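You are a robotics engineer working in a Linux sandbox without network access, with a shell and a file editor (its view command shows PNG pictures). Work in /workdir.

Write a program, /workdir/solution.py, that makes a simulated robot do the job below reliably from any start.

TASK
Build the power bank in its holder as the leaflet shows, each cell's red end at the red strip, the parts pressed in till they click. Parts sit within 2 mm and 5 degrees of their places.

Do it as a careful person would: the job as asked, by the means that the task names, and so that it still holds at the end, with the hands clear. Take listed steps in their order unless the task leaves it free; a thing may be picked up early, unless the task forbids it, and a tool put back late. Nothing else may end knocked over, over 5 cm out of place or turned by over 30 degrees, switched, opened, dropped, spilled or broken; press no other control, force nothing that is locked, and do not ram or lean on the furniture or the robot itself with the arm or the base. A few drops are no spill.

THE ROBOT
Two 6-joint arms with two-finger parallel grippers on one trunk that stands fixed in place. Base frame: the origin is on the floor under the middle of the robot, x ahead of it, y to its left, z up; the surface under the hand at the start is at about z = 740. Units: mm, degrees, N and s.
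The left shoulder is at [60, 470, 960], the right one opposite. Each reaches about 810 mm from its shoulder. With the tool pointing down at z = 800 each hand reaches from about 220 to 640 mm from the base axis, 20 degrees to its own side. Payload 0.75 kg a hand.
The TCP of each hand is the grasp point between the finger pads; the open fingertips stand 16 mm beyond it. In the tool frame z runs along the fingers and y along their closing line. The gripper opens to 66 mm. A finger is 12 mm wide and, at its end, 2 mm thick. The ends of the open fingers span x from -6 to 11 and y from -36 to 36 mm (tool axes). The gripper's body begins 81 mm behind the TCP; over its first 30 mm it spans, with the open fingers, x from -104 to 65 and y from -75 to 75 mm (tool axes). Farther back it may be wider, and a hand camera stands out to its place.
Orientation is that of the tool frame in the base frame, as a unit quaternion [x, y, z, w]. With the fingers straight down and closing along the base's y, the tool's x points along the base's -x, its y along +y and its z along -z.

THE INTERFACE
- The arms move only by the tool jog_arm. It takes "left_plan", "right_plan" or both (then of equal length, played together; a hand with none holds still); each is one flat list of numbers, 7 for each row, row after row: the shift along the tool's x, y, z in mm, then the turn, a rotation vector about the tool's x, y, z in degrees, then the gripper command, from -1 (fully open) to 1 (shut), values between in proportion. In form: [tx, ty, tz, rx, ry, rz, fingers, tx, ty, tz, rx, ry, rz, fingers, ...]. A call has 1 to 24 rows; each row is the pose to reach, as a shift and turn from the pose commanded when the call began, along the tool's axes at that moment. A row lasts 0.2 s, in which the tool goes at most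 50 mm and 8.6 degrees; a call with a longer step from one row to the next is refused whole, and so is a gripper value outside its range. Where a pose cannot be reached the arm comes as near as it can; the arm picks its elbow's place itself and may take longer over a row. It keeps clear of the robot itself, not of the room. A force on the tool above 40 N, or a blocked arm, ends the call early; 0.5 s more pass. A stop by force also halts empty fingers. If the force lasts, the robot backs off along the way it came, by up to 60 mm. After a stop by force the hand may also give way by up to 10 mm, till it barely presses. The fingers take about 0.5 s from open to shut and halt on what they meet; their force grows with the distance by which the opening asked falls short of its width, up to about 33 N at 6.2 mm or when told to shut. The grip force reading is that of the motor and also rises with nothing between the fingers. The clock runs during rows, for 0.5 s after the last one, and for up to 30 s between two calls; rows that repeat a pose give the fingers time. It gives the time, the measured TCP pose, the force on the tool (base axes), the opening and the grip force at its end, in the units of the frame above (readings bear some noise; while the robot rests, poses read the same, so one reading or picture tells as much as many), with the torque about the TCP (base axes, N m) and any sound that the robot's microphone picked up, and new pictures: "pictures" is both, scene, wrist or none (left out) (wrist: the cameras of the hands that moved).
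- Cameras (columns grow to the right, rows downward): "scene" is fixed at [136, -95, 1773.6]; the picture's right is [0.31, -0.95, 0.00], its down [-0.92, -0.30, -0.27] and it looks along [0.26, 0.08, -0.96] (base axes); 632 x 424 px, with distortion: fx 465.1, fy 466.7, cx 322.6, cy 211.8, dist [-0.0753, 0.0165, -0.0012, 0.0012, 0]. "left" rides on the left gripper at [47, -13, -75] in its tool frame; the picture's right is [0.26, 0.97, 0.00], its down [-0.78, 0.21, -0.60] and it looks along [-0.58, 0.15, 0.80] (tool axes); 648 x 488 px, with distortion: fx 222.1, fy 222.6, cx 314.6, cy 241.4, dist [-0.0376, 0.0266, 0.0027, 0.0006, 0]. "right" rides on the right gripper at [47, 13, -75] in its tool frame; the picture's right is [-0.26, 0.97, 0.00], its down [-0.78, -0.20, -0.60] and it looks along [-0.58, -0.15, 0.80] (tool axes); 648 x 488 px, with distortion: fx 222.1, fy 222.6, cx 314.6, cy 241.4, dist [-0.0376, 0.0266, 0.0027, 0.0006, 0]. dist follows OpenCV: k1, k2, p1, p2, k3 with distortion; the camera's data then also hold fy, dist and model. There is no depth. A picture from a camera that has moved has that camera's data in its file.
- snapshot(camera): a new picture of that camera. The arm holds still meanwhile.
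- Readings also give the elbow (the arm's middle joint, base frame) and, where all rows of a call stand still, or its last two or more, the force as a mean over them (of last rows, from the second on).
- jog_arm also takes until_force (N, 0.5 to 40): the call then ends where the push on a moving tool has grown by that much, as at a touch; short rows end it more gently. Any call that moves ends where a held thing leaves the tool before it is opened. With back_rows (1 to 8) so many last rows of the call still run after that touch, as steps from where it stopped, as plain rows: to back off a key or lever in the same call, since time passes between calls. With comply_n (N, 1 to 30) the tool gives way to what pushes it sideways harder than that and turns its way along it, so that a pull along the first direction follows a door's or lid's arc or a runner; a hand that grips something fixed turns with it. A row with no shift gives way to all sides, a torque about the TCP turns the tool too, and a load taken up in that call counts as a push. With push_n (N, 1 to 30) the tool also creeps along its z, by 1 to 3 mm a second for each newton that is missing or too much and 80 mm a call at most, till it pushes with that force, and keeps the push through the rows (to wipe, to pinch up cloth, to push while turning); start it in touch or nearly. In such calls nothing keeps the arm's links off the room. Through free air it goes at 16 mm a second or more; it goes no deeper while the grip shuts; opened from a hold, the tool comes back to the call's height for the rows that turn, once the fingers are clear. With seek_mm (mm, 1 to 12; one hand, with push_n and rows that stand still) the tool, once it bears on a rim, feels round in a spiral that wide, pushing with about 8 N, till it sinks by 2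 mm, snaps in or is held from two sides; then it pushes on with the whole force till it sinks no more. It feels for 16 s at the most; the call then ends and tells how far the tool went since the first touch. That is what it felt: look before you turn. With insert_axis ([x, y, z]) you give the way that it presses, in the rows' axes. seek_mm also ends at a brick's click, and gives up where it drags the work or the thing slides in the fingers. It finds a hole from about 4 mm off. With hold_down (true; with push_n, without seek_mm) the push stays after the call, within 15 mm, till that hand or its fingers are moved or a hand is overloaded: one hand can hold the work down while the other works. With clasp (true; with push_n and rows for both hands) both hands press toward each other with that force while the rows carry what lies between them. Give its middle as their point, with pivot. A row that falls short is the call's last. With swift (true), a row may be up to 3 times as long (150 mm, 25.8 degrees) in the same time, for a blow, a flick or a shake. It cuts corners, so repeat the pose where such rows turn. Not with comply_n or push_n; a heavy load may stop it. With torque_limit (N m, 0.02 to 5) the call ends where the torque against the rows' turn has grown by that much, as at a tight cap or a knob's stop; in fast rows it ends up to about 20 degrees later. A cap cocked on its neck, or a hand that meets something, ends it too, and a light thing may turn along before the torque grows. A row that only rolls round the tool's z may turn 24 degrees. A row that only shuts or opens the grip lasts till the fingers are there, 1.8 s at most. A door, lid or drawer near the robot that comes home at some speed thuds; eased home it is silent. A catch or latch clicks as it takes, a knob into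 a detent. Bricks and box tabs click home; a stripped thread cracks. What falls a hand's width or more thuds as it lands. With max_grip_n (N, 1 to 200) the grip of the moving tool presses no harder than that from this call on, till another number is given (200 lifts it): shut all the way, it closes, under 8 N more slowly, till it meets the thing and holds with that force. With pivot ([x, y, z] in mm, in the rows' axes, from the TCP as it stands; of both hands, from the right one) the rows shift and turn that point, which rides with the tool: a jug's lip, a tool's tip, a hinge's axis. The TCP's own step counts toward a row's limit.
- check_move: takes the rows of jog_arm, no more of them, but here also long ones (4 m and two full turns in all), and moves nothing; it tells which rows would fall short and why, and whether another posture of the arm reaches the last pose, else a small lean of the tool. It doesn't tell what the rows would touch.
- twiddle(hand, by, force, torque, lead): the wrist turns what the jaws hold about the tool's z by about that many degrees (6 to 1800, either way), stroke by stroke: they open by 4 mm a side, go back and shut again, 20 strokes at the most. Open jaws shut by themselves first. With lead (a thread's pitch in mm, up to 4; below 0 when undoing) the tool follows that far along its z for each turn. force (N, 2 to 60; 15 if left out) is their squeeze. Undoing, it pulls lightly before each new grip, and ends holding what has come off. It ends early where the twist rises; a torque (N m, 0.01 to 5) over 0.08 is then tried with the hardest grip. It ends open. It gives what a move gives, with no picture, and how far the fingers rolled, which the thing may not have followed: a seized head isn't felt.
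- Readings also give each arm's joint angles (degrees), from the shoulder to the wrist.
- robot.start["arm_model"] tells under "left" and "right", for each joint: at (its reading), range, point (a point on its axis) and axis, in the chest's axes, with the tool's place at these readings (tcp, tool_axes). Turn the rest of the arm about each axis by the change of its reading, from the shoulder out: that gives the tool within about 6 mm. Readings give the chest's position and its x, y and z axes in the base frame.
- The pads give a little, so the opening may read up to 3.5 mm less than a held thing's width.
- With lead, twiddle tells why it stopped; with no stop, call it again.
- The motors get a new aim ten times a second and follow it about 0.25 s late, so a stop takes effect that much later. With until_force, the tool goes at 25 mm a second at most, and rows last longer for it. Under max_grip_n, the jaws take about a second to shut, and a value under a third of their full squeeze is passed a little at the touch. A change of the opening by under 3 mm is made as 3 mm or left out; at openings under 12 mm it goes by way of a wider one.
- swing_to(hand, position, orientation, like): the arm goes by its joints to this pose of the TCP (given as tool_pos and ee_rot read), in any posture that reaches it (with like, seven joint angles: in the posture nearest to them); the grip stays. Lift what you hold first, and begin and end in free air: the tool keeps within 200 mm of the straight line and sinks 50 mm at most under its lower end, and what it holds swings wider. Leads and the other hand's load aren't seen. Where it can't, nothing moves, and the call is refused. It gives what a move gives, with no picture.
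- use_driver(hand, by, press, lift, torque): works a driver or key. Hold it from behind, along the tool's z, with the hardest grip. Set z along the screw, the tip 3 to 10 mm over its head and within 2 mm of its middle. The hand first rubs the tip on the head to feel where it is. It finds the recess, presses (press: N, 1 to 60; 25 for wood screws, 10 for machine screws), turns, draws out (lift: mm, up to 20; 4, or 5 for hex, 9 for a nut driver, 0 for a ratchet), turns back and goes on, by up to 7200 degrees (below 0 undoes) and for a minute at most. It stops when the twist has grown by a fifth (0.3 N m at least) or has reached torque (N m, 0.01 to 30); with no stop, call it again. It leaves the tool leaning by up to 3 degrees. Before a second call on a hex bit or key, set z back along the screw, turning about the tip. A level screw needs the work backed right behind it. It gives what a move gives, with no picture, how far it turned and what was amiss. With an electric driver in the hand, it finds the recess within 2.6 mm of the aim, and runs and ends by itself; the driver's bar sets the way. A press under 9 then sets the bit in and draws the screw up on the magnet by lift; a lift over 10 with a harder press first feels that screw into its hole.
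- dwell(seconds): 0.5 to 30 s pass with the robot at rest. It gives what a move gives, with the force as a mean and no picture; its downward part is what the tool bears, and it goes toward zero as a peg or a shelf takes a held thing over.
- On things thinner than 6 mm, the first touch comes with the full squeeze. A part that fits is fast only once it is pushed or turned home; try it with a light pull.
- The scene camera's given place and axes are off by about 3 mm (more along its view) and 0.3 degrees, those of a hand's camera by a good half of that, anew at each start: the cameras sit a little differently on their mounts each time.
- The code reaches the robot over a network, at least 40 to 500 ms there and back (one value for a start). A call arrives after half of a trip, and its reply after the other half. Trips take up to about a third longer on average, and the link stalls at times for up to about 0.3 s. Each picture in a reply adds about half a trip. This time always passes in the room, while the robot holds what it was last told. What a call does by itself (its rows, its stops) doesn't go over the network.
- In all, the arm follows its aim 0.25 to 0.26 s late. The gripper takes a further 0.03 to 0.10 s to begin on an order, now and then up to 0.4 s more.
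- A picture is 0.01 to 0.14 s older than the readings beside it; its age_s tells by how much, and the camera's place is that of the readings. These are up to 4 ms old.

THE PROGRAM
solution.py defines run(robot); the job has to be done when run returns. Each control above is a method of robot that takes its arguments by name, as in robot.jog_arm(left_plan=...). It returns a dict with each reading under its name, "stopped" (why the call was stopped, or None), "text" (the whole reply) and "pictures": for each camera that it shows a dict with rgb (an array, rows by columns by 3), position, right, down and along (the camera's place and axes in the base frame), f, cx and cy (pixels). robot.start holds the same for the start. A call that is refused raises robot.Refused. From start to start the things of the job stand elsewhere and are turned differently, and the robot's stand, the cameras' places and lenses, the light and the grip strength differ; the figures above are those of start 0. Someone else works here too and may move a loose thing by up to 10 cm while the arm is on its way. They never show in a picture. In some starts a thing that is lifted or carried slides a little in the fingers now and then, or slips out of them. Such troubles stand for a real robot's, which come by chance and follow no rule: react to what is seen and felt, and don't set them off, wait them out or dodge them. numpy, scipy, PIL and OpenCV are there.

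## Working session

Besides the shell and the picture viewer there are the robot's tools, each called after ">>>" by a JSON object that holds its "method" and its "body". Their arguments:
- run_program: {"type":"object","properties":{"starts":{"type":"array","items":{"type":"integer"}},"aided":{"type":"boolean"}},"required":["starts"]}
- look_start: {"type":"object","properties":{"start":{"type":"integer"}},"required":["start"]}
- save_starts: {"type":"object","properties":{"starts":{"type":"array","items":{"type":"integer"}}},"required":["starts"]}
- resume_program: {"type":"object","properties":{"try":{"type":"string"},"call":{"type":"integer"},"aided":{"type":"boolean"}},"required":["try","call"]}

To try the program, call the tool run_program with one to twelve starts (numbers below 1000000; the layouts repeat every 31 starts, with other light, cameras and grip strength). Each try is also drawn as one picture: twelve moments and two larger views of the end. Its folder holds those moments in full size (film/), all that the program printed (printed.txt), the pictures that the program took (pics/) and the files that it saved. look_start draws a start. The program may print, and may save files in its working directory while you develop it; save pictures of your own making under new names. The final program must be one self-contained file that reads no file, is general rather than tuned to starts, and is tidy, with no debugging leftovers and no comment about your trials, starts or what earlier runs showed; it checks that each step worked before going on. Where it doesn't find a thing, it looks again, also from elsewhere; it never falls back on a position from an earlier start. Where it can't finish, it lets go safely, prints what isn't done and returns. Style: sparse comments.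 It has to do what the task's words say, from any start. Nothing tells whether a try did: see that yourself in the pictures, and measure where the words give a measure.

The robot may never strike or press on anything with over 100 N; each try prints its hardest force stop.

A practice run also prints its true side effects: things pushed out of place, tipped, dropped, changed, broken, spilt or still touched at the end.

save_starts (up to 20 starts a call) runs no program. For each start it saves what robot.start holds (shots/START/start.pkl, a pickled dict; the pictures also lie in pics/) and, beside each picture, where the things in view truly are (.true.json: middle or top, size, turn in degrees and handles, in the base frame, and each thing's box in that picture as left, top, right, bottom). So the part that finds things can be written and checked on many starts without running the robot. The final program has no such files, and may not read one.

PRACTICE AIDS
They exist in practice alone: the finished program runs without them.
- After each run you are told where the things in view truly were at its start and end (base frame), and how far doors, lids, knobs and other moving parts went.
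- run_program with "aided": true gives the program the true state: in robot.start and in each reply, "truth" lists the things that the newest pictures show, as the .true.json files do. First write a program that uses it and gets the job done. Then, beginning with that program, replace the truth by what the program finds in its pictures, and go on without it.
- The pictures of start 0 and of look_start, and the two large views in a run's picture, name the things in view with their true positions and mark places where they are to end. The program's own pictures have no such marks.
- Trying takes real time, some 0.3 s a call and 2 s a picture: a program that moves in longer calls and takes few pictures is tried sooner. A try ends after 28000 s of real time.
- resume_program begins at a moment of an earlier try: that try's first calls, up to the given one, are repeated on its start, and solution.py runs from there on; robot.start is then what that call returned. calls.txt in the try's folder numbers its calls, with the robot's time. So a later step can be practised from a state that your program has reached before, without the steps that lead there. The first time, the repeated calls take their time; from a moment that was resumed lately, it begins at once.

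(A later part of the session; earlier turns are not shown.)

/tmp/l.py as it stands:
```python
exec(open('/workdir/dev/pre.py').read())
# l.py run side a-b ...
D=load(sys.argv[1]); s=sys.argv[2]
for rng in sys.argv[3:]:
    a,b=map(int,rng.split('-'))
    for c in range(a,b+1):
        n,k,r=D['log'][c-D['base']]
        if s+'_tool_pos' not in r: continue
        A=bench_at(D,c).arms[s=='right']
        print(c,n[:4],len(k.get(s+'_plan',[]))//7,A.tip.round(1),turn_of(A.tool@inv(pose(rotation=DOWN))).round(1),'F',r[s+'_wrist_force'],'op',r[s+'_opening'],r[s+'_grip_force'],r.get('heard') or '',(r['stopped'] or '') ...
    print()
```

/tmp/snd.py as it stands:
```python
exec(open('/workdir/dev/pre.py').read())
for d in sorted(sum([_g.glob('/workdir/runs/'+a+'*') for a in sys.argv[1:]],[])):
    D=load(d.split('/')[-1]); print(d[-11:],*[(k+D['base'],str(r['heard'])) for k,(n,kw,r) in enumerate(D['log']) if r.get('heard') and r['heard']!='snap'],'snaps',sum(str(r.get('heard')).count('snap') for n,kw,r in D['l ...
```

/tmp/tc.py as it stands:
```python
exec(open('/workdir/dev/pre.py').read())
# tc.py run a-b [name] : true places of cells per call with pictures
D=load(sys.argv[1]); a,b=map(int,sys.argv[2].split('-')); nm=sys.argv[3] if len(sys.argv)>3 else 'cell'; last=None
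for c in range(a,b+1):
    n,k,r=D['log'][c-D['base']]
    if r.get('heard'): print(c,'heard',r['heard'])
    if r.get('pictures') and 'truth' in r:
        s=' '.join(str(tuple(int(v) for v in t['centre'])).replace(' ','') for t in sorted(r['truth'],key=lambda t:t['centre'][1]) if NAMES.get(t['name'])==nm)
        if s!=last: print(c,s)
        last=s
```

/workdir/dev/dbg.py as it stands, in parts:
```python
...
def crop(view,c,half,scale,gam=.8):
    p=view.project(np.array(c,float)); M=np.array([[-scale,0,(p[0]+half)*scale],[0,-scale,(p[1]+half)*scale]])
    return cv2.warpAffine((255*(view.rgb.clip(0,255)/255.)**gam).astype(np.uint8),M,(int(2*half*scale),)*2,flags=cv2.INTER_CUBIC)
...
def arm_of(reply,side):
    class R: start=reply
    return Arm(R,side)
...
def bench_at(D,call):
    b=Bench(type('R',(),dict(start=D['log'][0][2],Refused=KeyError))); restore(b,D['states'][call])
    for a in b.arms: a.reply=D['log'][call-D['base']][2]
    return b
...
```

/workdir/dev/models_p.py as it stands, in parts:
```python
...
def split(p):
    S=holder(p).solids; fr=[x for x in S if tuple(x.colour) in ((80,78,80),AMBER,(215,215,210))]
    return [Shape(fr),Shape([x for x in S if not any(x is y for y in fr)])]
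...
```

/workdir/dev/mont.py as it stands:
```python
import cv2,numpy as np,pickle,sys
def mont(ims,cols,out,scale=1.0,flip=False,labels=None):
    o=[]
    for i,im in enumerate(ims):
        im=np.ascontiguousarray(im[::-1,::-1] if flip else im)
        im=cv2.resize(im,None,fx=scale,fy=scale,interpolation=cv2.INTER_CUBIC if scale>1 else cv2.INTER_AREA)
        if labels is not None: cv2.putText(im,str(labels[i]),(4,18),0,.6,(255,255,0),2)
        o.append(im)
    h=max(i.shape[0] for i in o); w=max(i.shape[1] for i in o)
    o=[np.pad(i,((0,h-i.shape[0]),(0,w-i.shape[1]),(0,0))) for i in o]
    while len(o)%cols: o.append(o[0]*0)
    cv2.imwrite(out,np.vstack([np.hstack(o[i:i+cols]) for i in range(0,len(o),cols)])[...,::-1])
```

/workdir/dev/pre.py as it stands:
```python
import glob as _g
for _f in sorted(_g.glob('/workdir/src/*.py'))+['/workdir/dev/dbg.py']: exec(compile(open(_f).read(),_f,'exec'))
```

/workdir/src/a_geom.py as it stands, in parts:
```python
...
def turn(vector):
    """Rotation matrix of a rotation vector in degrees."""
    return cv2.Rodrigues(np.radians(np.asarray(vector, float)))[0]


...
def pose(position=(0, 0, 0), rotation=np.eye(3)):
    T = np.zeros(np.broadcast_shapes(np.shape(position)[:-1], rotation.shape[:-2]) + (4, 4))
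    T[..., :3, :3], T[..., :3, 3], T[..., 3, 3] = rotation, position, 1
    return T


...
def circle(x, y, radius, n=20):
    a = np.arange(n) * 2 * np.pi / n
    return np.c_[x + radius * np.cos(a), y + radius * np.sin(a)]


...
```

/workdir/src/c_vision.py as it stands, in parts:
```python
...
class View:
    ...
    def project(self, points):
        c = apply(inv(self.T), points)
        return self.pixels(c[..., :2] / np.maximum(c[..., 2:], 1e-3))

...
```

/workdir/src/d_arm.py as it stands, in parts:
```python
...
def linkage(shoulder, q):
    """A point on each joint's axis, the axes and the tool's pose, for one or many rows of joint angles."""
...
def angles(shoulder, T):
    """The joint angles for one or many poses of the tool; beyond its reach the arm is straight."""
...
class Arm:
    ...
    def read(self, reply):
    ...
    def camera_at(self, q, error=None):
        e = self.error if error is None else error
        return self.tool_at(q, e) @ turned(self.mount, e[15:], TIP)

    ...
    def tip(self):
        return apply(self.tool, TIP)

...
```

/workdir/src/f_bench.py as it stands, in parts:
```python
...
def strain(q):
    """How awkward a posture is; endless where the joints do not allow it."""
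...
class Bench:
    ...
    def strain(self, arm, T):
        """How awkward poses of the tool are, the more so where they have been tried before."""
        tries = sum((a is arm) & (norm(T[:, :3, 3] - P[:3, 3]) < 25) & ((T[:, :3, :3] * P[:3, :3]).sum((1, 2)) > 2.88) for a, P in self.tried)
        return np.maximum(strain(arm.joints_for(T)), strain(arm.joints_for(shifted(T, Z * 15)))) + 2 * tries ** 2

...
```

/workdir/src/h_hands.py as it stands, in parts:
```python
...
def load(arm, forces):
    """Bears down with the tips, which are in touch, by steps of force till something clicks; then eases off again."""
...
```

```bash
cd /workdir; tail -22 runs/071_start23/trace.txt | cut -c1-260; cat runs/071_start23/printed.txt | tail; cat dev/dbg.py; ls runs/071_start23 runs/071_start23/film
```

```text
655  look [-0.09 -0.04 -0.99] 231
656  look [ 0.04 -0.02 -1.  ] 229
658  look [ 0.21  0.03 -0.98] 227
659  look [ 0.05 -0.01 -1.  ] 228
660  look [-0.09  0.05 -0.99] 231
661  look [ 0.05  0.03 -1.  ] 228
661 STOCK short 1.13 [ 512 -255  748] | long  1.10 [482 206 746] | lid 1.13 [362  -9 764] | cell 0.83 [492 -51 776]
662  look [-0.09 -0.02 -1.  ] 124
662 EXAMINE cell True [488.7 -62.8 767.2] z[0.06 0.   1.  ] h1 true [485 -70 768] t16 y-90 756-779
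662 PLAN cell None
663  look [-0.11 -0.04 -0.99] 122
663 EXAMINE cell True [489.3 -63.3 764.9] z[0.03 0.   1.  ] h1 true [485 -70 768] t16 y-90 756-779
663 PLAN cell None
663 SHOVE False [0. 0. 0.]
664  look [-0.1  -0.03 -0.99] 120
664 EXAMINE cell True [489.4 -62.7 764.4] z[0.01 0.   1.  ] h1 true [485 -70 768] t16 y-90 756-779
664 PLAN cell None
664 SHOVE False [0. 0. 0.]
665  look [-0.1  -0.01 -0.99] 124
665 EXAMINE cell True [488.8 -62.7 768.8] z[0.06 0.   1.  ] h0 true [485 -70 768] t16 y-90 756-779
665 PLAN cell None
665 SHOVE False [0. 0. 0.]
80 SETBACK in pick right hand out of reach, approached as far as the arm can
239 SETBACK in seat the button does not go in
327 SETBACK in confirm the guard is not in its place
663 SHOVE False [0. 0. 0.]
664 SHOVE False [0. 0. 0.]
665 SHOVE False [0. 0. 0.]
Stopped, since there is no way to take the cell to its place. Not put in: cell, lid.
steps ch70 to128 ga173 bu275 gu365 re404 wh443 ce491 ce542 ce590 ce620 ce652 | calls 669 cpu 159
import sys,pickle,time; sys.path.insert(0,'/workdir/dev')
from mont import mont
import numpy as np, cv2
np.set_printoptions(precision=2,suppress=True,linewidth=200)
def overlay(view,bodies,scale=2,crop=None,gam=.7,m=None):
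    im=(255*(view.rgb.clip(0,255)/255.)**gam).astype(np.uint8)
    im=cv2.resize(im,None,fx=scale,fy=scale,interpolation=cv2.INTER_CUBIC)
    if m is None: m=view.edge_points(bodies,3000); good=np.ones(len(m['n']),bool)
    else: good=m['good']
    px=(view.pixels(m['n'])+.5)*scale-.5
    for p,g in zip(px,good): cv2.circle(im,tuple(int(round(v*16)) for v in p),8,(255,255,0) if g else (255,0,255),-1,cv2.LINE_8,4)
    if crop is not None:
        c,w,h=crop; c=view.project(c)*scale; x=int(np.clip(c[0]-w/2,0,im.shape[1]-w)); y=int(np.clip(c[1]-h/2,0,im.shape[0]-h)); im=im[y:y+h,x:x+w]
    return im
def paramfit(build,p,keys,fits,pick,prior=2.0):
    """one Gauss-Newton step on shape parameters with the fits' freedoms eliminated; build(p)->list of shapes, pick(body)->index or None"""
    base=build(p); D=[]
    for k in keys:
        q=type(p)(p); q[k]+=1e-3; D.append([(a.points-b.points)/1e-3 for a,b in zip(build(q),base)])
    H=np.eye(len(keys))/prior**2; g=np.zeros(len(keys))
    for fit in fits:
        Js,Ks,r,w=[],[],[],[]
        for m in fit.matches:
            K=np.zeros((len(m['J']),len(keys)))
            for b,body in enumerate(m['bodies']):
                j=pick(body)
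                if j is None: continue
                i=m['body']==b; s=body.shape; e=m['edge'][i]; u=(s.span[e,0]+(s.span[e,1]-s.span[e,0])*m['u'][i])[:,None]
                for k in range(len(keys)):
                    d=D[k][j][s.ends[e,0]]*(1-u)+D[k][j][s.ends[e,1]]*u
                    K[i,k]=((d@body.T[:3,:3].T)*m['pull'][i]).sum(1)
            ww=m['quality']*np.exp(-.5*(m['miss']/1.0)**2); t=ww.sum(1)
            Js.append(m['J']);Ks.append(K);r.append((ww*m['miss']).sum(1)/(t+1e-9));w.append(m['weight']*t/(t+.15))
        if not Js: continue
        J,K,r,w=map(np.concatenate,(Js,Ks,r,w))
        A=(J.T*w)@J+np.eye(J.shape[1]); B=(J.T*w)@K
        H+=(K.T*w)@K-B.T@np.linalg.solve(A,B); g+=(K.T*w)@r-B.T@np.linalg.solve(A,(J.T*w)@r-fit.theta)
    d=np.linalg.solve(H,g)
    for k,v in zip(keys,d): p[k]=float(p[k]+v)
    return dict(zip(keys,np.sqrt(np.diag(np.linalg.inv(H)))))
def show(p,sd=None): print(','.join(f'{k}={v:.2f}'+(f'[{sd[k]:.1f}]' if sd and sd.get(k,0)>.1 else '') for k,v in p.items()))
def crop(view,c,half,scale,gam=.8):
    p=view.project(np.array(c,float)); M=np.array([[-scale,0,(p[0]+half)*scale],[0,-scale,(p[1]+half)*scale]])
    return cv2.warpAffine((255*(view.rgb.clip(0,255)/255.)**gam).astype(np.uint8),M,(int(2*half*scale),)*2,flags=cv2.INTER_CUBIC)
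class P(dict):
    __getattr__=dict.__getitem__
def arm_of(reply,side):
    class R: start=reply
    return Arm(R,side)
def replay_aims(D,side):
    """yields (index,name,q before,q,aim,previous row's aim)"""
    A=arm_of(D['log'][0][2],side); T=linkage(A.shoulder,A.q)[2]
    for i,(n,k,r) in enumerate(D['log']):
        if n=='swing_to' and k['hand']==side: prev=T; T=pose(k['position'],Rotation.from_quat(k['orientation']).as_matrix())
        elif n=='jog_arm' and side+'_plan' in k:
            rows=np.reshape(k[side+'_plan'],(-1,7)); Ts=[T]+[T@pose(x[:3],turn(x[3:6])) for x in rows]; T=Ts[-1]
            prev=next((t for t in Ts[::-1] if max(gap(t,T))>1e-3),T)
        else: continue
        q0=A.q; A.read(r); yield i,n,q0,A.q,angles(A.shoulder,T),angles(A.shoulder,prev)
        if r['stopped']: T=linkage(A.shoulder,A.q)[2]
NAMES={'red contact strip':'red strip','white contact strip':'white strip','protection board':'guard','round cell':'cell','charger board':'charger','charge gauge':'gauge','power button':'button','torch module':'torch','upper shell':'lid'}
def truth(s):
    import json
    T={}
    for f in _g.glob(f'/workdir/shots/{s}/pics/*.true.json'):
        for t in json.load(open(f))['things']: T[(t['name'],tuple(t['centre']))]=t
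    return list(T.values())
def rundir(run): return _g.glob('/workdir/runs/'+(run if '_' in str(run) else '%03d_*'%int(run)))[0]
class Pic(dict):
    def __getitem__(s,k):
        v=dict.__getitem__(s,k)
        return (cv2.imread(s.file)[...,::-1].copy() if v is None else cv2.imdecode(v,1) if v.ndim<3 else v) if k=='rgb' else v
def load(run):
    D=pickle.load(open(rundir(run)+'/log.pkl','rb'))
    files={c:sorted(_g.glob(rundir(run)+'/pics/*_%s.png'%c),key=lambda f:int(f.split('/')[-1].split('_')[0])) for c in ('left','right','scene')}
    for i,(_,_,r) in list(enumerate(D['log']))[::-1]:
        for c,p in r.get('pictures',{}).items():
            r['pictures'][c]=p=Pic(p); p.file=files[c].pop() if files[c] else None
    if os.path.exists(rundir(run)+'/states.pkl'): D['states']=pickle.load(open(rundir(run)+'/states.pkl','rb'))
    return D
exec(open('/workdir/dev/rec.py').read())
def bench_at(D,call):
    b=Bench(type('R',(),dict(start=D['log'][0][2],Refused=KeyError))); restore(b,D['states'][call])
    for a in b.arms: a.reply=D['log'][call-D['base']][2]
    return b
def bench_of(D,run,name):
    b=Bench(type('R',(),dict(start=D['log'][0][2],Refused=KeyError))); restore(b,pickle.load(open(rundir(run)+f'/{name}.pkl','rb'))); return b
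def views_of(D,b,idx):
    out=[]
    for k,i in idx:
        if k=='scene': continue
        A=b.arms[k=='right']; r=D['log'][i][2]; A.read(r); v=View(r['pictures'][k],A.camera_at(A.q),fingers=hand(A.tool,A.opening)[:2]); v.side=k; out.append(v)
    return out
def ortho(v,T,hx,hy,z,s=3):
    g=np.stack(np.meshgrid(np.arange(hy,-hy,-1/s),np.arange(hx,-hx,-1/s))[::-1],-1); P=apply(T,np.concatenate([g,np.full(g.shape[:2]+(1,),z)],-1))
    return cv2.remap(v.rgb,v.project(P).astype(np.float32),None,cv2.INTER_CUBIC)
runs/071_start23:
calls.txt
film
film.png
log.pkl
pics
printed.txt
solution.py
states.pkl
trace.txt

runs/071_start23/film:
00_0s.png
01_48s.png
02_94s.png
03_167s.png
04_236s.png
05_336s.png
06_530s.png
07_732s.png
08_954s.png
09_1117s.png
10_1306s.png
11_1526s.png
```

```bash
cd /workdir; python /tmp/tc.py 071_start23 440-669; grep -n "^6[2-5][0-9] " runs/071_start23/trace.txt | cut -c1-200 | head -40
```

```text
443 (343,139,755) (513,143,755) (473,198,755) (375,200,755) (489,293,753) (295,318,749)
452 (343,139,755) (512,143,789) (473,198,755) (375,200,755) (489,293,753) (295,318,749)
455 (348,-43,794) (343,139,755) (473,198,755) (375,200,755) (489,293,753) (295,318,749)
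462 (347,-45,782) (343,139,755) (473,198,755) (375,200,755) (489,293,753) (295,318,749)
467 (347,-45,813) (343,139,755) (473,198,755) (375,200,755) (489,293,753) (295,318,749)
468 (487,-70,808) (343,139,755) (473,198,755) (375,200,755) (489,293,753) (295,318,749)
469 (482,-71,797) (343,139,755) (473,198,755) (375,200,755) (489,293,753) (295,318,749)
473 (481,-70,790) (343,139,755) (473,198,755) (375,200,755) (489,293,753) (295,318,749)
478 (485,-68,775) (343,139,755) (473,198,755) (375,200,755) (489,293,753) (295,318,749)
482 (485,-70,775) (343,139,755) (473,198,755) (375,200,755) (489,293,753) (295,318,749)
488 heard snap
492 (485,-69,767) (343,139,755) (473,198,755) (375,200,755) (489,293,753) (295,318,749)
502 (485,-69,767) (343,141,789) (473,198,755) (375,200,755) (489,293,753) (295,318,749)
504 (485,-69,767) (363,-1,797) (473,198,755) (375,200,755) (489,293,753) (295,318,749)
511 (485,-69,767) (365,0,782) (473,198,755) (375,200,755) (489,293,753) (295,318,749)
517 (485,-69,767) (365,-1,815) (473,198,755) (375,200,755) (489,293,753) (295,318,749)
519 (485,-69,767) (484,-49,802) (473,198,755) (375,200,755) (489,293,753) (295,318,749)
520 (485,-69,767) (482,-47,800) (473,198,755) (375,200,755) (489,293,753) (295,318,749)
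524 (485,-69,767) (481,-46,793) (473,198,755) (375,200,755) (489,293,753) (295,318,749)
529 (485,-69,767) (485,-48,775) (473,198,755) (375,200,755) (489,293,753) (295,318,749)
533 (485,-70,767) (485,-47,775) (473,198,755) (375,200,755) (489,293,753) (295,318,749)
539 heard snap
544 (485,-69,768) (485,-47,767) (473,198,755) (375,200,755) (489,293,753) (295,318,749)
551 (485,-69,768) (485,-47,767) (471,199,788) (375,201,755) (489,294,753) (295,318,749)
552 (485,-69,768) (485,-47,767) (345,-41,796) (375,201,755) (489,294,753) (295,318,749)
558 (485,-69,768) (485,-47,767) (346,-44,782) (375,201,755) (489,294,753) (295,318,749)
567 (485,-69,768) (485,-47,767) (346,-46,814) (375,201,755) (489,294,753) (295,318,749)
568 (485,-69,768) (485,-47,767) (488,-27,807) (375,201,755) (489,294,753) (295,318,749)
569 (485,-69,768) (485,-47,767) (481,-24,797) (375,201,755) (489,294,753) (295,318,749)
573 (485,-69,768) (485,-47,767) (481,-25,792) (375,201,755) (489,294,753) (295,318,749)
578 (485,-69,768) (485,-47,768) (485,-25,775) (375,201,755) (489,294,753) (295,318,749)
582 (485,-70,768) (485,-48,768) (485,-26,775) (375,201,755) (489,294,753) (295,318,749)
587 heard snap
592 (485,-69,768) (485,-47,768) (485,-25,767) (375,201,755) (489,294,753) (295,318,749)
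600 (485,-69,768) (485,-47,768) (485,-25,767) (374,202,788) (489,294,753) (295,318,749)
602 (485,-69,768) (485,-47,768) (485,-25,767) (486,-3,806) (489,294,753) (295,318,749)
603 (485,-69,768) (485,-47,768) (485,-25,767) (481,-3,797) (489,294,753) (295,318,749)
605 (485,-69,768) (485,-47,768) (485,-25,767) (482,-2,792) (489,294,753) (295,318,749)
607 (485,-69,768) (485,-47,768) (485,-25,767) (485,-3,775) (489,294,753) (295,318,749)
611 (485,-70,768) (485,-48,768) (485,-26,767) (485,-4,775) (489,294,753) (295,318,749)
617 heard snap
621 (485,-70,768) (485,-48,768) (485,-26,767) (485,-4,767) (489,294,753) (295,318,749)
628 (485,-70,768) (485,-48,768) (485,-26,767) (485,-4,767) (489,294,753) (296,318,785)
629 (485,-70,768) (485,-48,768) (485,-26,767) (485,-4,767) (485,21,809) (489,294,753)
630 (485,-70,768) (485,-48,768) (485,-26,767) (485,-4,767) (481,20,797) (489,294,753)
634 (485,-70,768) (485,-48,767) (485,-26,767) (485,-4,767) (482,19,790) (489,294,753)
639 (485,-70,768) (485,-48,768) (485,-26,767) (485,-4,767) (485,18,774) (489,294,753)
649 heard snap
653 (485,-70,768) (485,-48,768) (485,-26,767) (485,-4,767) (485,19,767) (489,294,753)
318:620 DONE cell
319:621  look [-0.11 -0.03 -0.99] 124
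320:621 EXAMINE cell True [293.5 323.7 749. ] z[-0.  0.  1.] h54 true [295 318 749] t176 y144 739-759
321:621 PLAN cell pick:l/24@0 seat:l/20@0
322:622  refit [ 1.3 -0.2 -2.5] [-1.  1. -0.] sc 1.02 sh 0.54 [294.7 323.5 746.5] z[0.01 0.01 1.  ] h54 true [295 318 749] t176 y144 739-759
323:623  refit [-1.   0.2 -0.3] [-0.  0. -0.] sc 1.14 sh 0.52 [293.7 323.6 746.2] z[0.01 0.01 1.  ] h54 true [295 318 749] t176 y144 739-759
324:628  hold d [ 0.1  0.2 -0.8] [ 0.2  1.  -0.1] sh 0.76 op 17.0 true [296 318 785] t175 y144 775-795
325:628  picked
326:628 PLAN cell seat:l/19@1
327:629  hold d [ 0.  -0.  -0.2] [-0.  -0.2  0. ] sh 0.70 op 17.0 true [485  21 809] t174 y90 797-821
328:629  bearing True [ 0.7 -0.2  0.6] sh 0.85 rel [ 0.1  1.5 40.6] [-0.1  5.   0.3] sh 0.76 true [485  21 809] t174 y90 797-821
329:630  bearing True [-0.3 -0.1  0.1] sh 0.85 rel [-4.4  0.7 28. ] [-0.1  7.8 -0.1] sh 0.85 true [481  20 797] t172 y90 783-810
330:634  bearing True [ 0.2  0.5 -0.4] sh 0.86 rel [-3.7  0.4 21. ] [-0.1  8.3  0.2] sh 0.90 true [482  19 790] t172 y91 776-804
331:639  bearing True [ 0.4 -0.1  0.2] sh 0.87 rel [-0.  -0.7  4.5] [-0.   1.8 -0.2] sh 0.96 true [485  18 774] t176 y90 764-784
332:639  touch [-0.  -0.7  4.5] ends [-0.  -0.6  5.5] [-0.  -0.8  3.5] true [485  18 774] t176 y90 764-784
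333:643  bearing True [0.4 0.1 0. ] sh 0.86 
334:650  load True 1 [ 0.6  0.  -1.9] [-1.3, 2.5, 12.5] 
335:652 DONE cell
336:653  look [ 0.12 -0.27 -0.96] 222
337:654  look [ 0.05  0.01 -1.  ] 233
338:655  look [-0.09 -0.04 -0.99] 231
339:656  look [ 0.04 -0.02 -1.  ] 229
340:658  look [ 0.21  0.03 -0.98] 227
341:659  look [ 0.05 -0.01 -1.  ] 228
```

```bash
cd /workdir; rm -f /tmp/v.png; python - <<'EOF'
exec(open('/workdir/dev/pre.py').read())
D=load('071_start23'); ims=[]
for c in (653,654,655,656):
    B=bench_at(D,c); n,k,r=D['log'][c]
    for side,p in r['pictures'].items():
        A=B.arms[side=='right']; v=View(p,A.camera_at(A.q))
        ims.append(cv2.resize(p['rgb'],None,fx=1,fy=1)); 
        px=v.project(np.array([489,293,753.])); cv2.circle(ims[-1],tuple(int(x) for x in px),25,(255,0,255),1)
mont(ims,2,'/tmp/v.png')
EOF
grep STOCK runs/071_start23/trace.txt | cut -c1-600
```

```text
34 STOCK short 1.06 [ 514 -255  748] | long  1.02 [483 204 746] | lid 1.18 [362  -9 765] | cell 1.26 [379 206 756] | cell 1.24 [475 205 755] | cell 1.08 [347 146 756] | cell 1.08 [293 322 748] | cell 1.06 [517 150 755] | charg 0.99 [ 571 -287  761] | red s 1.14 [601 201 755] | white 1.03 [555 202 755] | guard 0.67 [ 571 -199  755] | torch 1.19 [ 311 -209  745] | butto 1.30 [ 497 -261  751] | gauge 1.08 [ 334 -265  746]
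661 STOCK short 1.13 [ 512 -255  748] | long  1.10 [482 206 746] | lid 1.13 [362  -9 764] | cell 0.83 [492 -51 776]
```

View /tmp/v.png

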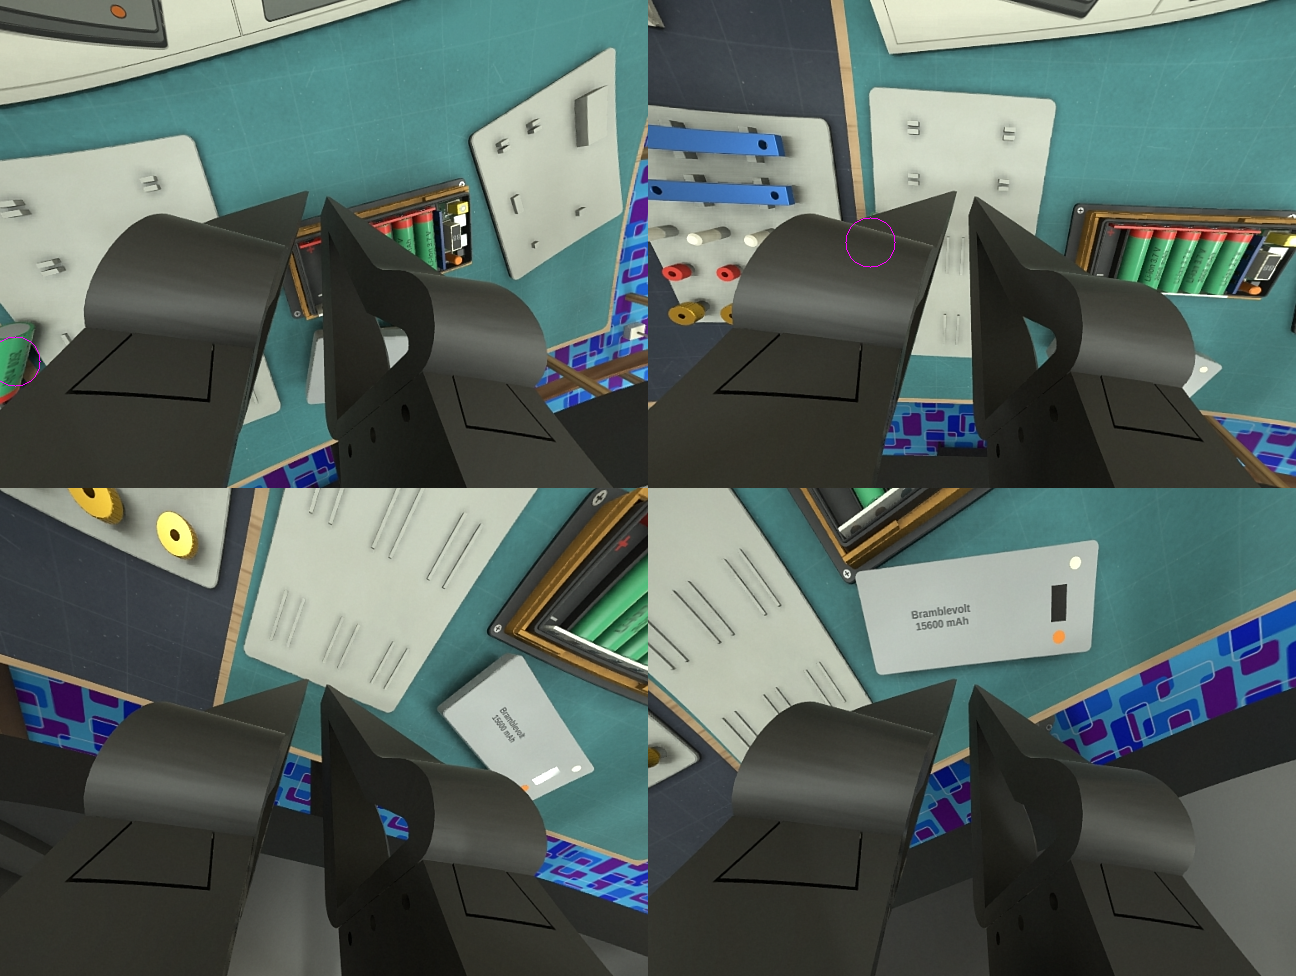

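```bash
cd /workdir; rm -f /tmp/v.png; python - <<'EOF'
exec(open('/workdir/dev/pre.py').read())
D=load('071_start23'); ims=[]; lab=[]
for c in range(20,35):
    n,k,r=D['log'][c]
    B=bench_at(D,34)
    for side,p in r['pictures'].items():
        A=B.arms[side=='right']; A.read(r); v=View(p,A.camera_at(A.q))
        px=v.project(np.array([489,293,753.]))
        if side=='left' and 0<px[0]<648 and 0<px[1]<488: ims.append(crop(v,[489,293,753.],80,2.5)); lab.append(c)
mont(ims,3,'/tmp/v.png',labels=lab)
print([t for t in D['log'][0][2]['truth'] if t['name']=='round cell'])
EOF
cat dev/offl.py; cat src/c_vision.py | sed -n 1,140p
```

```text
[{'name': 'round cell', 'centre': [295.0, 318.0, 749.0], 'size': [18.0, 65.0, 18.0], 'yaw': 144.0, 'tilt': 176, 'foot_top_z': [739.0, 759.0]}, {'name': 'round cell', 'centre': [376.0, 200.0, 755.0], 'size': [18.0, 65.0, 18.0], 'yaw': 88.0, 'tilt': 3, 'foot_top_z': [746.0, 765.0]}, {'name': 'round cell', 'centre': [345.0, 139.0, 755.0], 'size': [18.0, 65.0, 18.0], 'yaw': -170.0, 'tilt': 6, 'foot_top_z': [745.0, 765.0]}, {'name': 'round cell', 'centre': [490.0, 293.0, 753.0], 'size': [18.0, 65.0, 18.0], 'yaw': 114.0, 'tilt': 86, 'foot_top_z': [739.0, 767.0]}, {'name': 'round cell', 'centre': [474.0, 198.0, 755.0], 'size': [18.0, 65.0, 18.0], 'yaw': -92.0, 'tilt': 3, 'foot_top_z': [746.0, 765.0]}, {'name': 'round cell', 'centre': [515.0, 142.0, 755.0], 'size': [18.0, 65.0, 18.0], 'yaw': -160.0, 'tilt': 6, 'foot_top_z': [745.0, 765.0]}]
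exec(open('/workdir/dev/pre.py').read())
def offline(run, survey=True, cache=True):
    """replays the opening of a logged run"""
    D=load(run); L=[(i,r) for i,(n,k,r) in enumerate(D['log']) if i and r.get('pictures')]
    b=Bench(type('R',(),dict(start=D['log'][0][2],Refused=KeyError))); it=iter(L)
    def nxt(*a,**k):
        i,r=next(it)
        for A in b.arms: A.read(r)
        b.at=i; return next(A for A in b.arms if A.side in r['pictures'])
    first=next(int(l.split()[0]) for l in open(rundir(run)+'/trace.txt') if 'STOCK' in l)
    idx=[i for i,r in L if i<=first]
    g=globals(); old=g['send']; g['send']=nxt
    b.look=lambda *a,**k:b.view(nxt())
    f='/tmp/cal_%s.pkl'%rundir(run).split('/')[-1]
    if cache and os.path.exists(f):
        restore(b,pickle.load(open(f,'rb')))
        for _ in idx[:-8]: nxt()
    else:
        for A in b.arms: b.find_mount(A)
        b.find_holder()
        while b.at<idx[-9]:
            A=nxt()
            if b.sight(A,[b.holder.T] if sum(s[0] is A for s in b.sightings)<3 else None): b.calibrate()
        pickle.dump(state(b),open(f,'wb'))
    g['send']=old; b.views=[b.look() for _ in range(8)]
    T={}
    for n,k,r in D['log'][:first+1]:
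        for t in r.get('truth',[]):
            if t['name'] in NAMES and not any(n==NAMES[t['name']] and norm(c-t['centre'])<5 for n,c in T.values()): T[len(T)]=(NAMES[t['name']],np.array(t['centre']))
            if t['name']=='lower shell': b.off=b.holder.T[:3,3]+(0,0,22)-t['centre']
    b.truth=[(n,c+b.off) for n,c in T.values()]
    return b
def judge(b):
    miss=[(n,c.round()) for n,c in b.truth if not any(p.name==n and norm(p.middle-c)<16 for p in b.parts)]
    false=[(p.name,round(p.score,2),p.middle.round()) for p in b.parts if 'tray' not in p.name and not any(p.name==n and norm(p.middle-c)<16 for n,c in b.truth)]
    err=[p.middle-c for p in b.parts for n,c in b.truth if p.name==n and norm(p.middle-c)<16]
    return 'off',b.off.round(1),'n',len(b.sightings),'miss',*miss,'false',*false,'trays',[round(p.score,2) for p in b.parts if 'tray' in p.name],'low',*[(p.name,round(p.score,2)) for p in b.parts if p.score<.75],'err',np.abs(err).max(0).round()
if __name__=='__main__' and sys.argv[0].endswith('offl.py'):
    for d in sorted(sum([_g.glob('/workdir/runs/'+a+'*') for a in sys.argv[1:]],[])):
        t=time.time(); b=offline(d.split('/')[-1]); t1=time.time(); b.sight_afar(b.views); b.take_stock(b.views); print(d[-11:],*judge(b),'t %.0f %.0f'%(t1-t,time.time()-t1),flush=True)


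# ---------------------------------------------------------------- fitting shapes to pictures

GAMMA = 2.2
CHROMA = np.array([[.58, .58, .58], [1.4, -1.4, 0], [.8, .8, -1.6]], np.float32)


def tones(rgb):
    """Lightness and the two parts of the hue, of which shade changes only the first."""
    return np.log(np.asarray(rgb, np.float32) + 8) @ (CHROMA.T / np.float32([1.74, 1.98, 1.96]))


def white_balance(rgb, gain):
    """The gains that give the mat its known colour, or the former ones where too little of it shows."""
    p = rgb[::4, ::4].reshape(-1, 3) * gain + 5
    mat = (p[:, 1] > 1.28 * p[:, 0]) & (np.abs(np.log(p[:, 2] / p[:, 1])) < 0.22) & (p[:, 1] > 50)
    return gain * MAT / (np.median(p[mat], 0) - 5) if mat.mean() > 0.08 else gain


class View:
    def __init__(self, picture, T=None, gain=np.ones(3), fingers=()):
        u, _, v = np.linalg.svd(np.c_[picture['right'], picture['down'], picture['along']])
        self.T = pose(picture['position'], u @ v) if T is None else T
        self.f = np.array([picture['f'], picture.get('fy', picture['f'])])
        self.centre = np.array([picture['cx'], picture['cy']])
        self.dist = np.array(picture.get('dist', np.zeros(5)), float)
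        self.gain = white_balance(picture['rgb'], gain)
        self.light = cv2.GaussianBlur(np.float32(picture['rgb'] * self.gain + 1) ** GAMMA, (0, 0), 0.6)
        self.rgb = self.light ** (1 / GAMMA)
        self.size = np.array(self.rgb.shape[1::-1])
        self.fingers, self.maps = list(fingers), {}
        self.depths = self.arm = self.q = None

    def tones(self):
        return np.moveaxis(tones(self.rgb), 2, 0)

    def likeness(self, colour):
        """How much each pixel looks like a colour, from 0 to 1."""
        if colour not in self.maps:
            (light, a, b), (own_light, own_a, own_b) = self.tones, tones(colour)
            vivid, own_vivid = np.hypot(a, b), np.hypot(own_a, own_b)
            grey = np.exp(-0.5 * (vivid / 0.16) ** 2)
            if colour == MIRROR:
                like = 1 - np.maximum(self.likeness(YELLOW), self.likeness(MINT))
            elif colour == INK:
                like = np.clip((own_light + 1.07 - light) * 2.5, 0, 1)
            elif colour == WHITE:
                pale, reach = self.likeness(PALE), (int(60 * self.f[0] / (self.T[2, 3] - TABLE)) + 3,) * 2
                lighter, warmer = (tone - (cv2.blur(pale * tone, reach) + 0.1 * usual) / (cv2.blur(pale, reach) + 0.1)
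                                   for tone, usual in zip((light, b), tones(PALE)[::2]))
                bare = cv2.resize(cv2.erode(np.uint8(self.depths > 1e4), np.ones((3, 3))), tuple(self.size))
                like = grey * np.clip(np.where(bare, (light - own_light + 1) * 1.5, 9 * np.maximum(lighter, 0) + 14 * warmer * (1 - self.likeness(INK)) - 0.25), 0, 1)
            elif own_vivid < 0.2:
                like = grey * np.exp(-0.5 * ((light - own_light) / 0.4) ** 2)
            else:
                off = np.arctan2(b * own_a - a * own_b, a * own_a + b * own_b)
                like = np.exp(-0.5 * (off / max(0.21, 0.11 / own_vivid)) ** 2) * np.clip(vivid / own_vivid * 3 - 0.6, 0, 1)
            self.maps[colour] = like.astype(np.float32)
        return self.maps[colour]

    def rays(self, pixels):
        K = np.array([[self.f[0], 0, self.centre[0]], [0, self.f[1], self.centre[1]], [0, 0, 1]])
        return cv2.undistortPoints(np.asarray(pixels, float).reshape(-1, 1, 2), K, self.dist)[:, 0]

    def cover(self, bodies):
        """Makes a coarse picture of how far off the fingers and the given bodies are."""
        grid = np.stack(np.meshgrid(*(np.arange(2, n, 4) for n in self.size)), -1)
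        self.depths = self.cast(bodies + self.fingers, self.rays(grid))[0].reshape(grid.shape[:2])
        self.maps.pop(WHITE, None)

    def pixels(self, n):
        x, y = n[..., 0], n[..., 1]
        r = np.minimum(x * x + y * y, 9)
        k1, k2, p1, p2, k3, fx, fy, cx, cy = np.r_[self.dist, self.f, self.centre].tolist()
        g = 1 + r * (k1 + r * (k2 + r * k3)) + 2 * p1 * y + 2 * p2 * x
        return np.stack([(x * g + p2 * r) * fx + cx, (y * g + p1 * r) * fy + cy], -1)

    def project(self, points):
        c = apply(inv(self.T), points)
        return self.pixels(c[..., :2] / np.maximum(c[..., 2:], 1e-3))

    def inside(self, pixels, margin=3):
        x, y, (width, height) = pixels[..., 0], pixels[..., 1], self.size.tolist()
        return (x > margin) & (x < width - 1 - margin) & (y > margin) & (y < height - 1 - margin)

    def on_level(self, pixels, z):
        n = self.rays(pixels)
        d = np.c_[n, np.ones(len(n))] @ self.T[:3, :3].T
        return self.T[:3, 3] + d * ((z - self.T[2, 3]) / np.minimum(d[:, 2], -1e-6))[:, None]

    def cast(self, bodies, n):
        """Depth, body, solid and expected colour along rays given in normalised picture coordinates."""
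        depth, hit = np.full(len(n), 1e5), np.full((len(n), 2), -1)
        colour = np.tile(np.multiply(MAT, 0.85), (len(n), 1))
        x, y = n.T.copy()
        for b, body in enumerate(bodies):
            shape, M = body.shape, inv(body.T) @ self.T
            c = apply(inv(M), shape.points)
            p = c[:, :2] / np.maximum(c[:, 2:], 1e-3)
            low, high = np.minimum.reduceat(p, shape.first), np.maximum.reduceat(p, shape.first)
            near = np.flatnonzero(((n >= low.min(0)) & (n <= high.max(0))).all(1))
            if not len(near) or c[:, 2].max() < 1:
                continue
            rays, xs, ys = np.c_[n[near], np.ones(len(near))] @ M[:3, :3].T, x[near], y[near]
            for k, solid in enumerate(shape.solids):
                i = np.flatnonzero((xs >= low[k, 0]) & (xs <= high[k, 0]) & (ys >= low[k, 1]) & (ys <= high[k, 1]))
                if not len(i):
                    continue
                slope = rays[i] @ solid.normals.T + 1e-12
                t = -(solid.normals @ M[:3, 3] + solid.offsets) / slope
                entry = np.where(slope < 0, t, -1e9)
                face, t0 = entry.argmax(1), entry.max(1)
                ok = (t0 > 0) & (t0 < np.where(slope > 0, t, 1e9).min(1)) & (t0 < depth[near[i]])
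                i = near[i[ok]]
                depth[i], hit[i] = t0[ok], (b, k)
                colour[i] = np.outer(0.7 + 0.3 * np.clip(solid.normals[face[ok]] @ body.T[2, :3], -0.5, 1), solid.colour)
        return depth, hit, colour

    def edge_points(self, bodies, limit):
        """Visible points on the edges of the fitted bodies."""
        found = []
        for b, body in enumerate(bodies):
            if not body.fitted:
                continue
            s, M = body.shape, inv(self.T) @ body.T
            eye = inv(M)[:3, 3] - s.a
            f1, f2 = (eye * s.n1).sum(1) > 0, (eye * s.n2).sum(1) > 0
            A, B = apply(M, s.a), apply(M, s.b)
            e = np.flatnonzero(((f1 != f2) | (f1 & s.sharp)) & (A[:, 2] > 12) & (B[:, 2] > 12))
            pa, pb = A[e, :2] / A[e, 2:], B[e, :2] / B[e, 2:]
            keep = self.inside(self.pixels((pa + pb) / 2), -10)
            e, along = e[keep], (pb - pa)[keep]
            total = np.r_[0, np.cumsum(norm(along) * self.f[0])]
            step = max(1.5, total[-1] / limit)
            at = np.arange(step / 2, total[-1], step)
            i = np.searchsorted(total, at) - 1
            u, e = (at - total[i]) / (total[i + 1] - total[i]), e[i]
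            found.append(np.c_[A[e] + (B[e] - A[e]) * u[:, None], unit(along[i])[:, ::-1] * (-1, 1),
```

View /tmp/v.png

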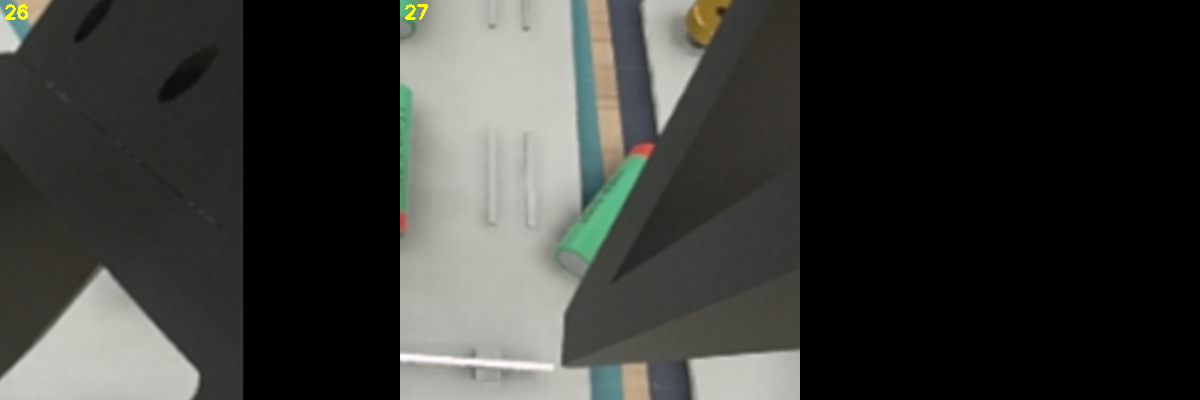

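```bash
cd /workdir; grep -n "^6[4-9][0-9] " runs/071_start22/trace.txt | cut -c1-170 | sed -n 3,22p; python /tmp/l.py 071_start22 left 655-668 | cut -c1-150; cat /tmp/wed.py; python /tmp/snd.py 070 071 | cut -c1-200
```

```text
333:642 PLAN cell pick:l/17@0 seat:l/16@0
334:644  refit [ 1.6  2.  -3.2] [-0.  0. -1.] sc 0.96 sh 0.49 [314.2 190.3 746.5] z[-0.01 -0.01  1.  ] h34 true [315 189 749] t160 y125 737-761
335:645  refit [ 0.1 -0.9  1.3] [-0. -0.  0.] sc 1.05 sh 0.53 [314.3 189.4 747.8] z[-0.01 -0.01  1.  ] h35 true [315 189 749] t160 y125 737-761
336:649  hold d [-0.1  0.1 -1.1] [ 0.  0. -0.] sh 0.61 op 16.9 true [313 189 782] t160 y125 770-794
337:649  picked
338:649 PLAN cell seat:l/16@1
339:650  hold d [ 0.1  0.1 -0. ] [-0.   0.1  0.1] sh 0.78 op 16.9 true [532  93 807] t150 y93 791-822
340:650  bearing True [-1.9  0.8  1.5] sh 0.73 rel [-3.9  2.7 39.5] [-0.   3.9  0.1] sh 0.80 true [532  93 807] t150 y93 791-822
341:651  bearing True [-0.3  0.1 -0.1] sh 0.70 rel [-4.8 -1.3 29.3] [-0.   7.9 -0.3] sh 0.84 true [531  89 797] t148 y95 779-815
342:655  bearing True [-0.1  0.1 -0.3] sh 0.70 rel [-3.6 -0.1 23.3] [-0.   7.9 -0.1] sh 0.81 true [532  90 791] t148 y95 774-809
343:657  bearing True [ 0.4 -0.3 -1. ] sh 0.69 rel [-0.3 -0.2  5. ] [-0.   2.8 -0.1] sh 0.73 true [535  90 773] t150 y92 758-788
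344:657  touch [-0.3 -0.2  5. ] ends [-0.2 -0.1  6.5] [-0.3 -0.3  3.4] true [535  90 773] t150 y92 758-788
345:662  bearing True [ 1.3 -0.9 -2.8] sh 0.69 
346:673  load False 5 [-8.7 -0.8 -8. ] [0.4, -0.5, 36.2] 
347:675  bearing True [-1.3  0.7  2.4] sh 0.70 
348:686  load False 5 [-7.6  1.  -5.4] [2.3, -2.4, 34.5] 
349:688  bearing True [-0.5 -0.2  0.4] sh 0.62 
350:699  load False 5 [ -6.    1.3 -12.2] [5.5, -4.0, 30.8] 
656 jog_ 19 [534.7  90.3 769.3] [ -9.8 -14.    1.9] F [11.2, -8.0, -1.4] op 16.9 33.4  
658 jog_ 3 [535.3  89.4 768.5] [-10.3 -14.1   2.2] F [11.8, -8.3, -2.3] op 20.5 0.1  
659 jog_ 3 [535.3  89.4 768.5] [-10.3 -14.2   2.1] F [10.9, -7.3, -1.8] op 20.5 0.1  
660 jog_ 8 [533.7  90.2 775. ] [ -9.9 -13.4   2.3] F [5.7, -5.8, -11.4] op 20.2 4.9  
661 swin 0 [533.8  90.2 774.3] [-10.2 -13.4   2.5] F [-0.1, 0.0, -1.0] op 20.2 4.1  
662 jog_ 6 [534.6  88.9 772.1] [-10.5 -11.5   2.9] F [9.8, -9.0, -8.9] op 17.3 28.9  
663 jog_ 8 [534.4  89.2 771.7] [-10.5 -12.9   3.1] F [21.4, -18.3, -5.3] op 17.3 28.4  
664 jog_ 3 [533.3  91.3 782.2] [-10.1 -13.8   2.2] F [13.7, -10.0, -3.8] op 17.3 28.5 pop 
665 jog_ 3 [532.4  95.1 780.1] [ -9.5 -13.    2.6] F [-11.6, 8.5, 1.3] op 17.3 28.7  
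666 jog_ 3 [533.   91.4 779.6] [-10.  -13.2   2.8] F [-9.3, 7.6, 1.5] op 17.3 29.0  
667 jog_ 6 [533.5  91.6 775.3] [-10.4 -13.6   2.7] F [1.8, -1.8, 1.6] op 17.3 29.0  
668 jog_ 3 [533.6  93.7 771.7] [ -9.9 -12.9   2.7] F [6.2, -4.2, 9.9] op 17.3 29.0  

exec(open('/workdir/dev/pre.py').read())
import re
for d in sorted(sum([_g.glob('/workdir/runs/'+a+'*') for a in sys.argv[1:]],[])):
    try: D=load(d.split('/')[-1]); open(d+'/trace.txt')
    except Exception: continue
    P=[(int(l.split()[0]),l.split()[2]) for l in open(d+'/trace.txt') if ' PLAN' in l]; out=[]
    for k,(n,kw,r) in enumerate(D['log']):
        for s in ('left','right'):
            if n=='jog_arm' and s+'_plan' in kw and len(kw[s+'_plan'])==21:
                want=(1-kw[s+'_plan'][-1])*33
                if want-r[s+'_opening']>1 and want<65: out.append((k+D['base'],([p for c,p in P if c<=k+D['base']] or ['-'])[-1],round(want,1),r[s+'_opening']))
    if out: print(d[-11:],*out)
070_start11 snaps 11
070_start12 snaps 11
070_start13 snaps 11
070_start15 snaps 11
070_start16 snaps 11
/070_start4 snaps 11
071_start17 snaps 11
071_start18 snaps 4
071_start20 snaps 11
071_start22 (664, 'pop') snaps 11
071_start23 snaps 9
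071_start25 snaps 10
```

```bash
cd /workdir; python - <<'EOF'
exec(open('/workdir/dev/pre.py').read())
for d in sorted(_g.glob('/workdir/runs/06[6-9]*')+_g.glob('/workdir/runs/07*')):
    try: D=pickle.load(open(d+'/log.pkl','rb')); S=pickle.load(open(d+'/states.pkl','rb'))
    except Exception: continue
    for i,(n,k,r) in enumerate(D['log']):
        for key in r:
            if 'out of reach' in key:
                s=key.split()[0]; A=arm_of(r,s); st=S[i-1+D['base']]['arms'][s=='right']
                rows=np.reshape(k[s+'_plan'],(-1,7)); T=linkage(A.shoulder,st['aim'])[2]@pose(rows[-1,:3],turn(rows[-1,3:6]))
                print(d[-11:],i+D['base'],s[0],'q',A.q.round(),'goal',angles(A.shoulder,T).round(),A.tip.round(),'%.1f'%strain(angles(A.shoulder,T)),r[key][:110])
EOF
```

```text
/066_start0 148 r q [ 69.  25. 114. -54.  44. -62.] goal [ 68.  26. 112. -54.  44. -62.] [ 321. -128.  806.] 6.6 row 8 (row 8: the arm would meet the robot's body; short by 4.0 mm and 0.0 degrees)
/066_start0 161 r q [ 69.  25. 114. -53.  44. -62.] goal [ 69.  27. 112. -54.  44. -62.] [ 319. -129.  805.] 7.0 row 8 (row 8: the arm would meet the robot's body; short by 4.0 mm and 0.0 degrees)
/066_start0 180 r q [ 69.  25. 114. -54.  44. -63.] goal [ 68.  26. 112. -54.  44. -62.] [ 323. -127.  805.] 6.8 row 9 (row 9: the arm would meet the robot's body; short by 4.0 mm and 0.0 degrees)
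/066_start0 199 r q [ 69.  25. 114. -53.  44. -62.] goal [ 68.  27. 112. -54.  43. -61.] [ 319. -129.  805.] 6.6 row 8 (row 8: the arm would meet the robot's body; short by 6.0 mm and 0.0 degrees)
/066_start0 212 r q [ 69.  25. 114. -54.  44. -62.] goal [ 68.  26. 112. -54.  44. -62.] [ 321. -128.  806.] 6.2 row 9 (row 9: the arm would meet the robot's body; short by 4.0 mm and 0.0 degrees)
/066_start0 231 r q [ 69.  25. 114. -53.  44. -62.] goal [ 69.  26. 112. -54.  44. -62.] [ 319. -128.  805.] 7.4 row 8 (row 8: the arm would meet the robot's body; short by 4.0 mm and 0.0 degrees)
/066_start0 244 r q [ 69.  25. 114. -54.  44. -63.] goal [ 68.  27. 112. -54.  44. -62.] [ 320. -128.  805.] 6.4 row 8 (row 8: the arm would meet the robot's body; short by 5.0 mm and 0.0 degrees)
/066_start0 257 r q [ 69.  25. 114. -53.  44. -62.] goal [ 69.  26. 112. -54.  44. -62.] [ 319. -129.  805.] 7.3 row 8 (row 8: the arm would meet the robot's body; short by 4.0 mm and 0.0 degrees)
/066_start0 270 r q [ 69.  25. 114. -54.  44. -62.] goal [ 68.  26. 112. -54.  44. -62.] [ 323. -129.  806.] 5.8 row 8 (row 8: the arm would meet the robot's body; short by 3.0 mm and 0.0 degrees)
/066_start0 283 r q [ 69.  25. 114. -53.  44. -62.] goal [ 68.  26. 112. -54.  43. -61.] [ 321. -129.  805.] 6.6 row 8 (row 8: the arm would meet the robot's body; short by 4.0 mm and 0.0 degrees)
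/066_start0 296 r q [ 69.  25. 114. -53.  44. -63.] goal [ 68.  26. 112. -54.  44. -62.] [ 322. -127.  805.] 6.4 row 9 (row 9: the arm would meet the robot's body; short by 4.0 mm and 0.0 degrees)
/066_start0 309 r q [ 69.  25. 115. -54.  44. -62.] goal [ 68.  26. 112. -54.  43. -61.] [ 320. -131.  805.] 6.1 row 8 (row 8: the arm would meet the robot's body; short by 4.0 mm and 0.0 degrees)
/066_start0 328 r q [ 69.  25. 115. -54.  44. -62.] goal [ 68.  27. 112. -54.  43. -62.] [ 319. -131.  805.] 6.3 row 7 (row 7: the arm would meet the robot's body; short by 3.0 mm and 0.0 degrees)
/066_start0 341 r q [ 69.  25. 114. -53.  44. -62.] goal [ 68.  26. 112. -54.  43. -61.] [ 320. -129.  805.] 6.6 row 8 (row 8: the arm would meet the robot's body; short by 4.0 mm and 0.0 degrees)
/066_start7 976 r q [  72.   56.   56.  -31.   51. -116.] goal [  73.   61.   47.  -31.   54. -117.] [336. 105. 782.] 2.2 row 6 (row 6: the arm would meet the robot's body; short by 6.0 mm and 0.0 degrees)
070_start12 569 l q [-61.  15. 135.  25.  26. 150.] goal [-62.  18. 134.  28.  24. 146.] [245. 219. 762.] 0.4 row 3 (row 3: the arm would meet the robot's body; short by 4.0 mm and 0.0 degrees)
/070_start4 375 l q [-62.  15. 136.  45.  36.  52.] goal [-60.  19. 133.  48.  35.  50.] [279. 261. 778.] 0.5 row 6 (row 6: the arm would meet the robot's body; short by 6.0 mm and 0.0 degrees)
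071_start22 636 l q [-63.  29. 113.  37.  46.  55.] goal [-63.  30. 114.  38.  45.  53.] [317. 180. 766.] 0.3 row 2 (row 2: the arm would meet the robot's body; short by 7.0 mm and 0.0 degrees)
071_start23 80 r q [ 68.  26. 115. -39.  63. -25.] goal [ 70.  26. 114. -40.  64. -31.] [ 292. -219.  802.] 10.1 row 24 (row 24: the arm would meet the robot's body; short by 1.0 mm and 6.0 degrees)
071_start25 828 r q [ 44.  41.  82.  56.  35. 176.] goal [46. 42. 76. 53. 37. 11.] [427.  22. 829.] 0.6 row 10 (row 10: joint 6 at its end (1 is at the shoulder); short by 9.0 mm and 1.0 degrees)
```

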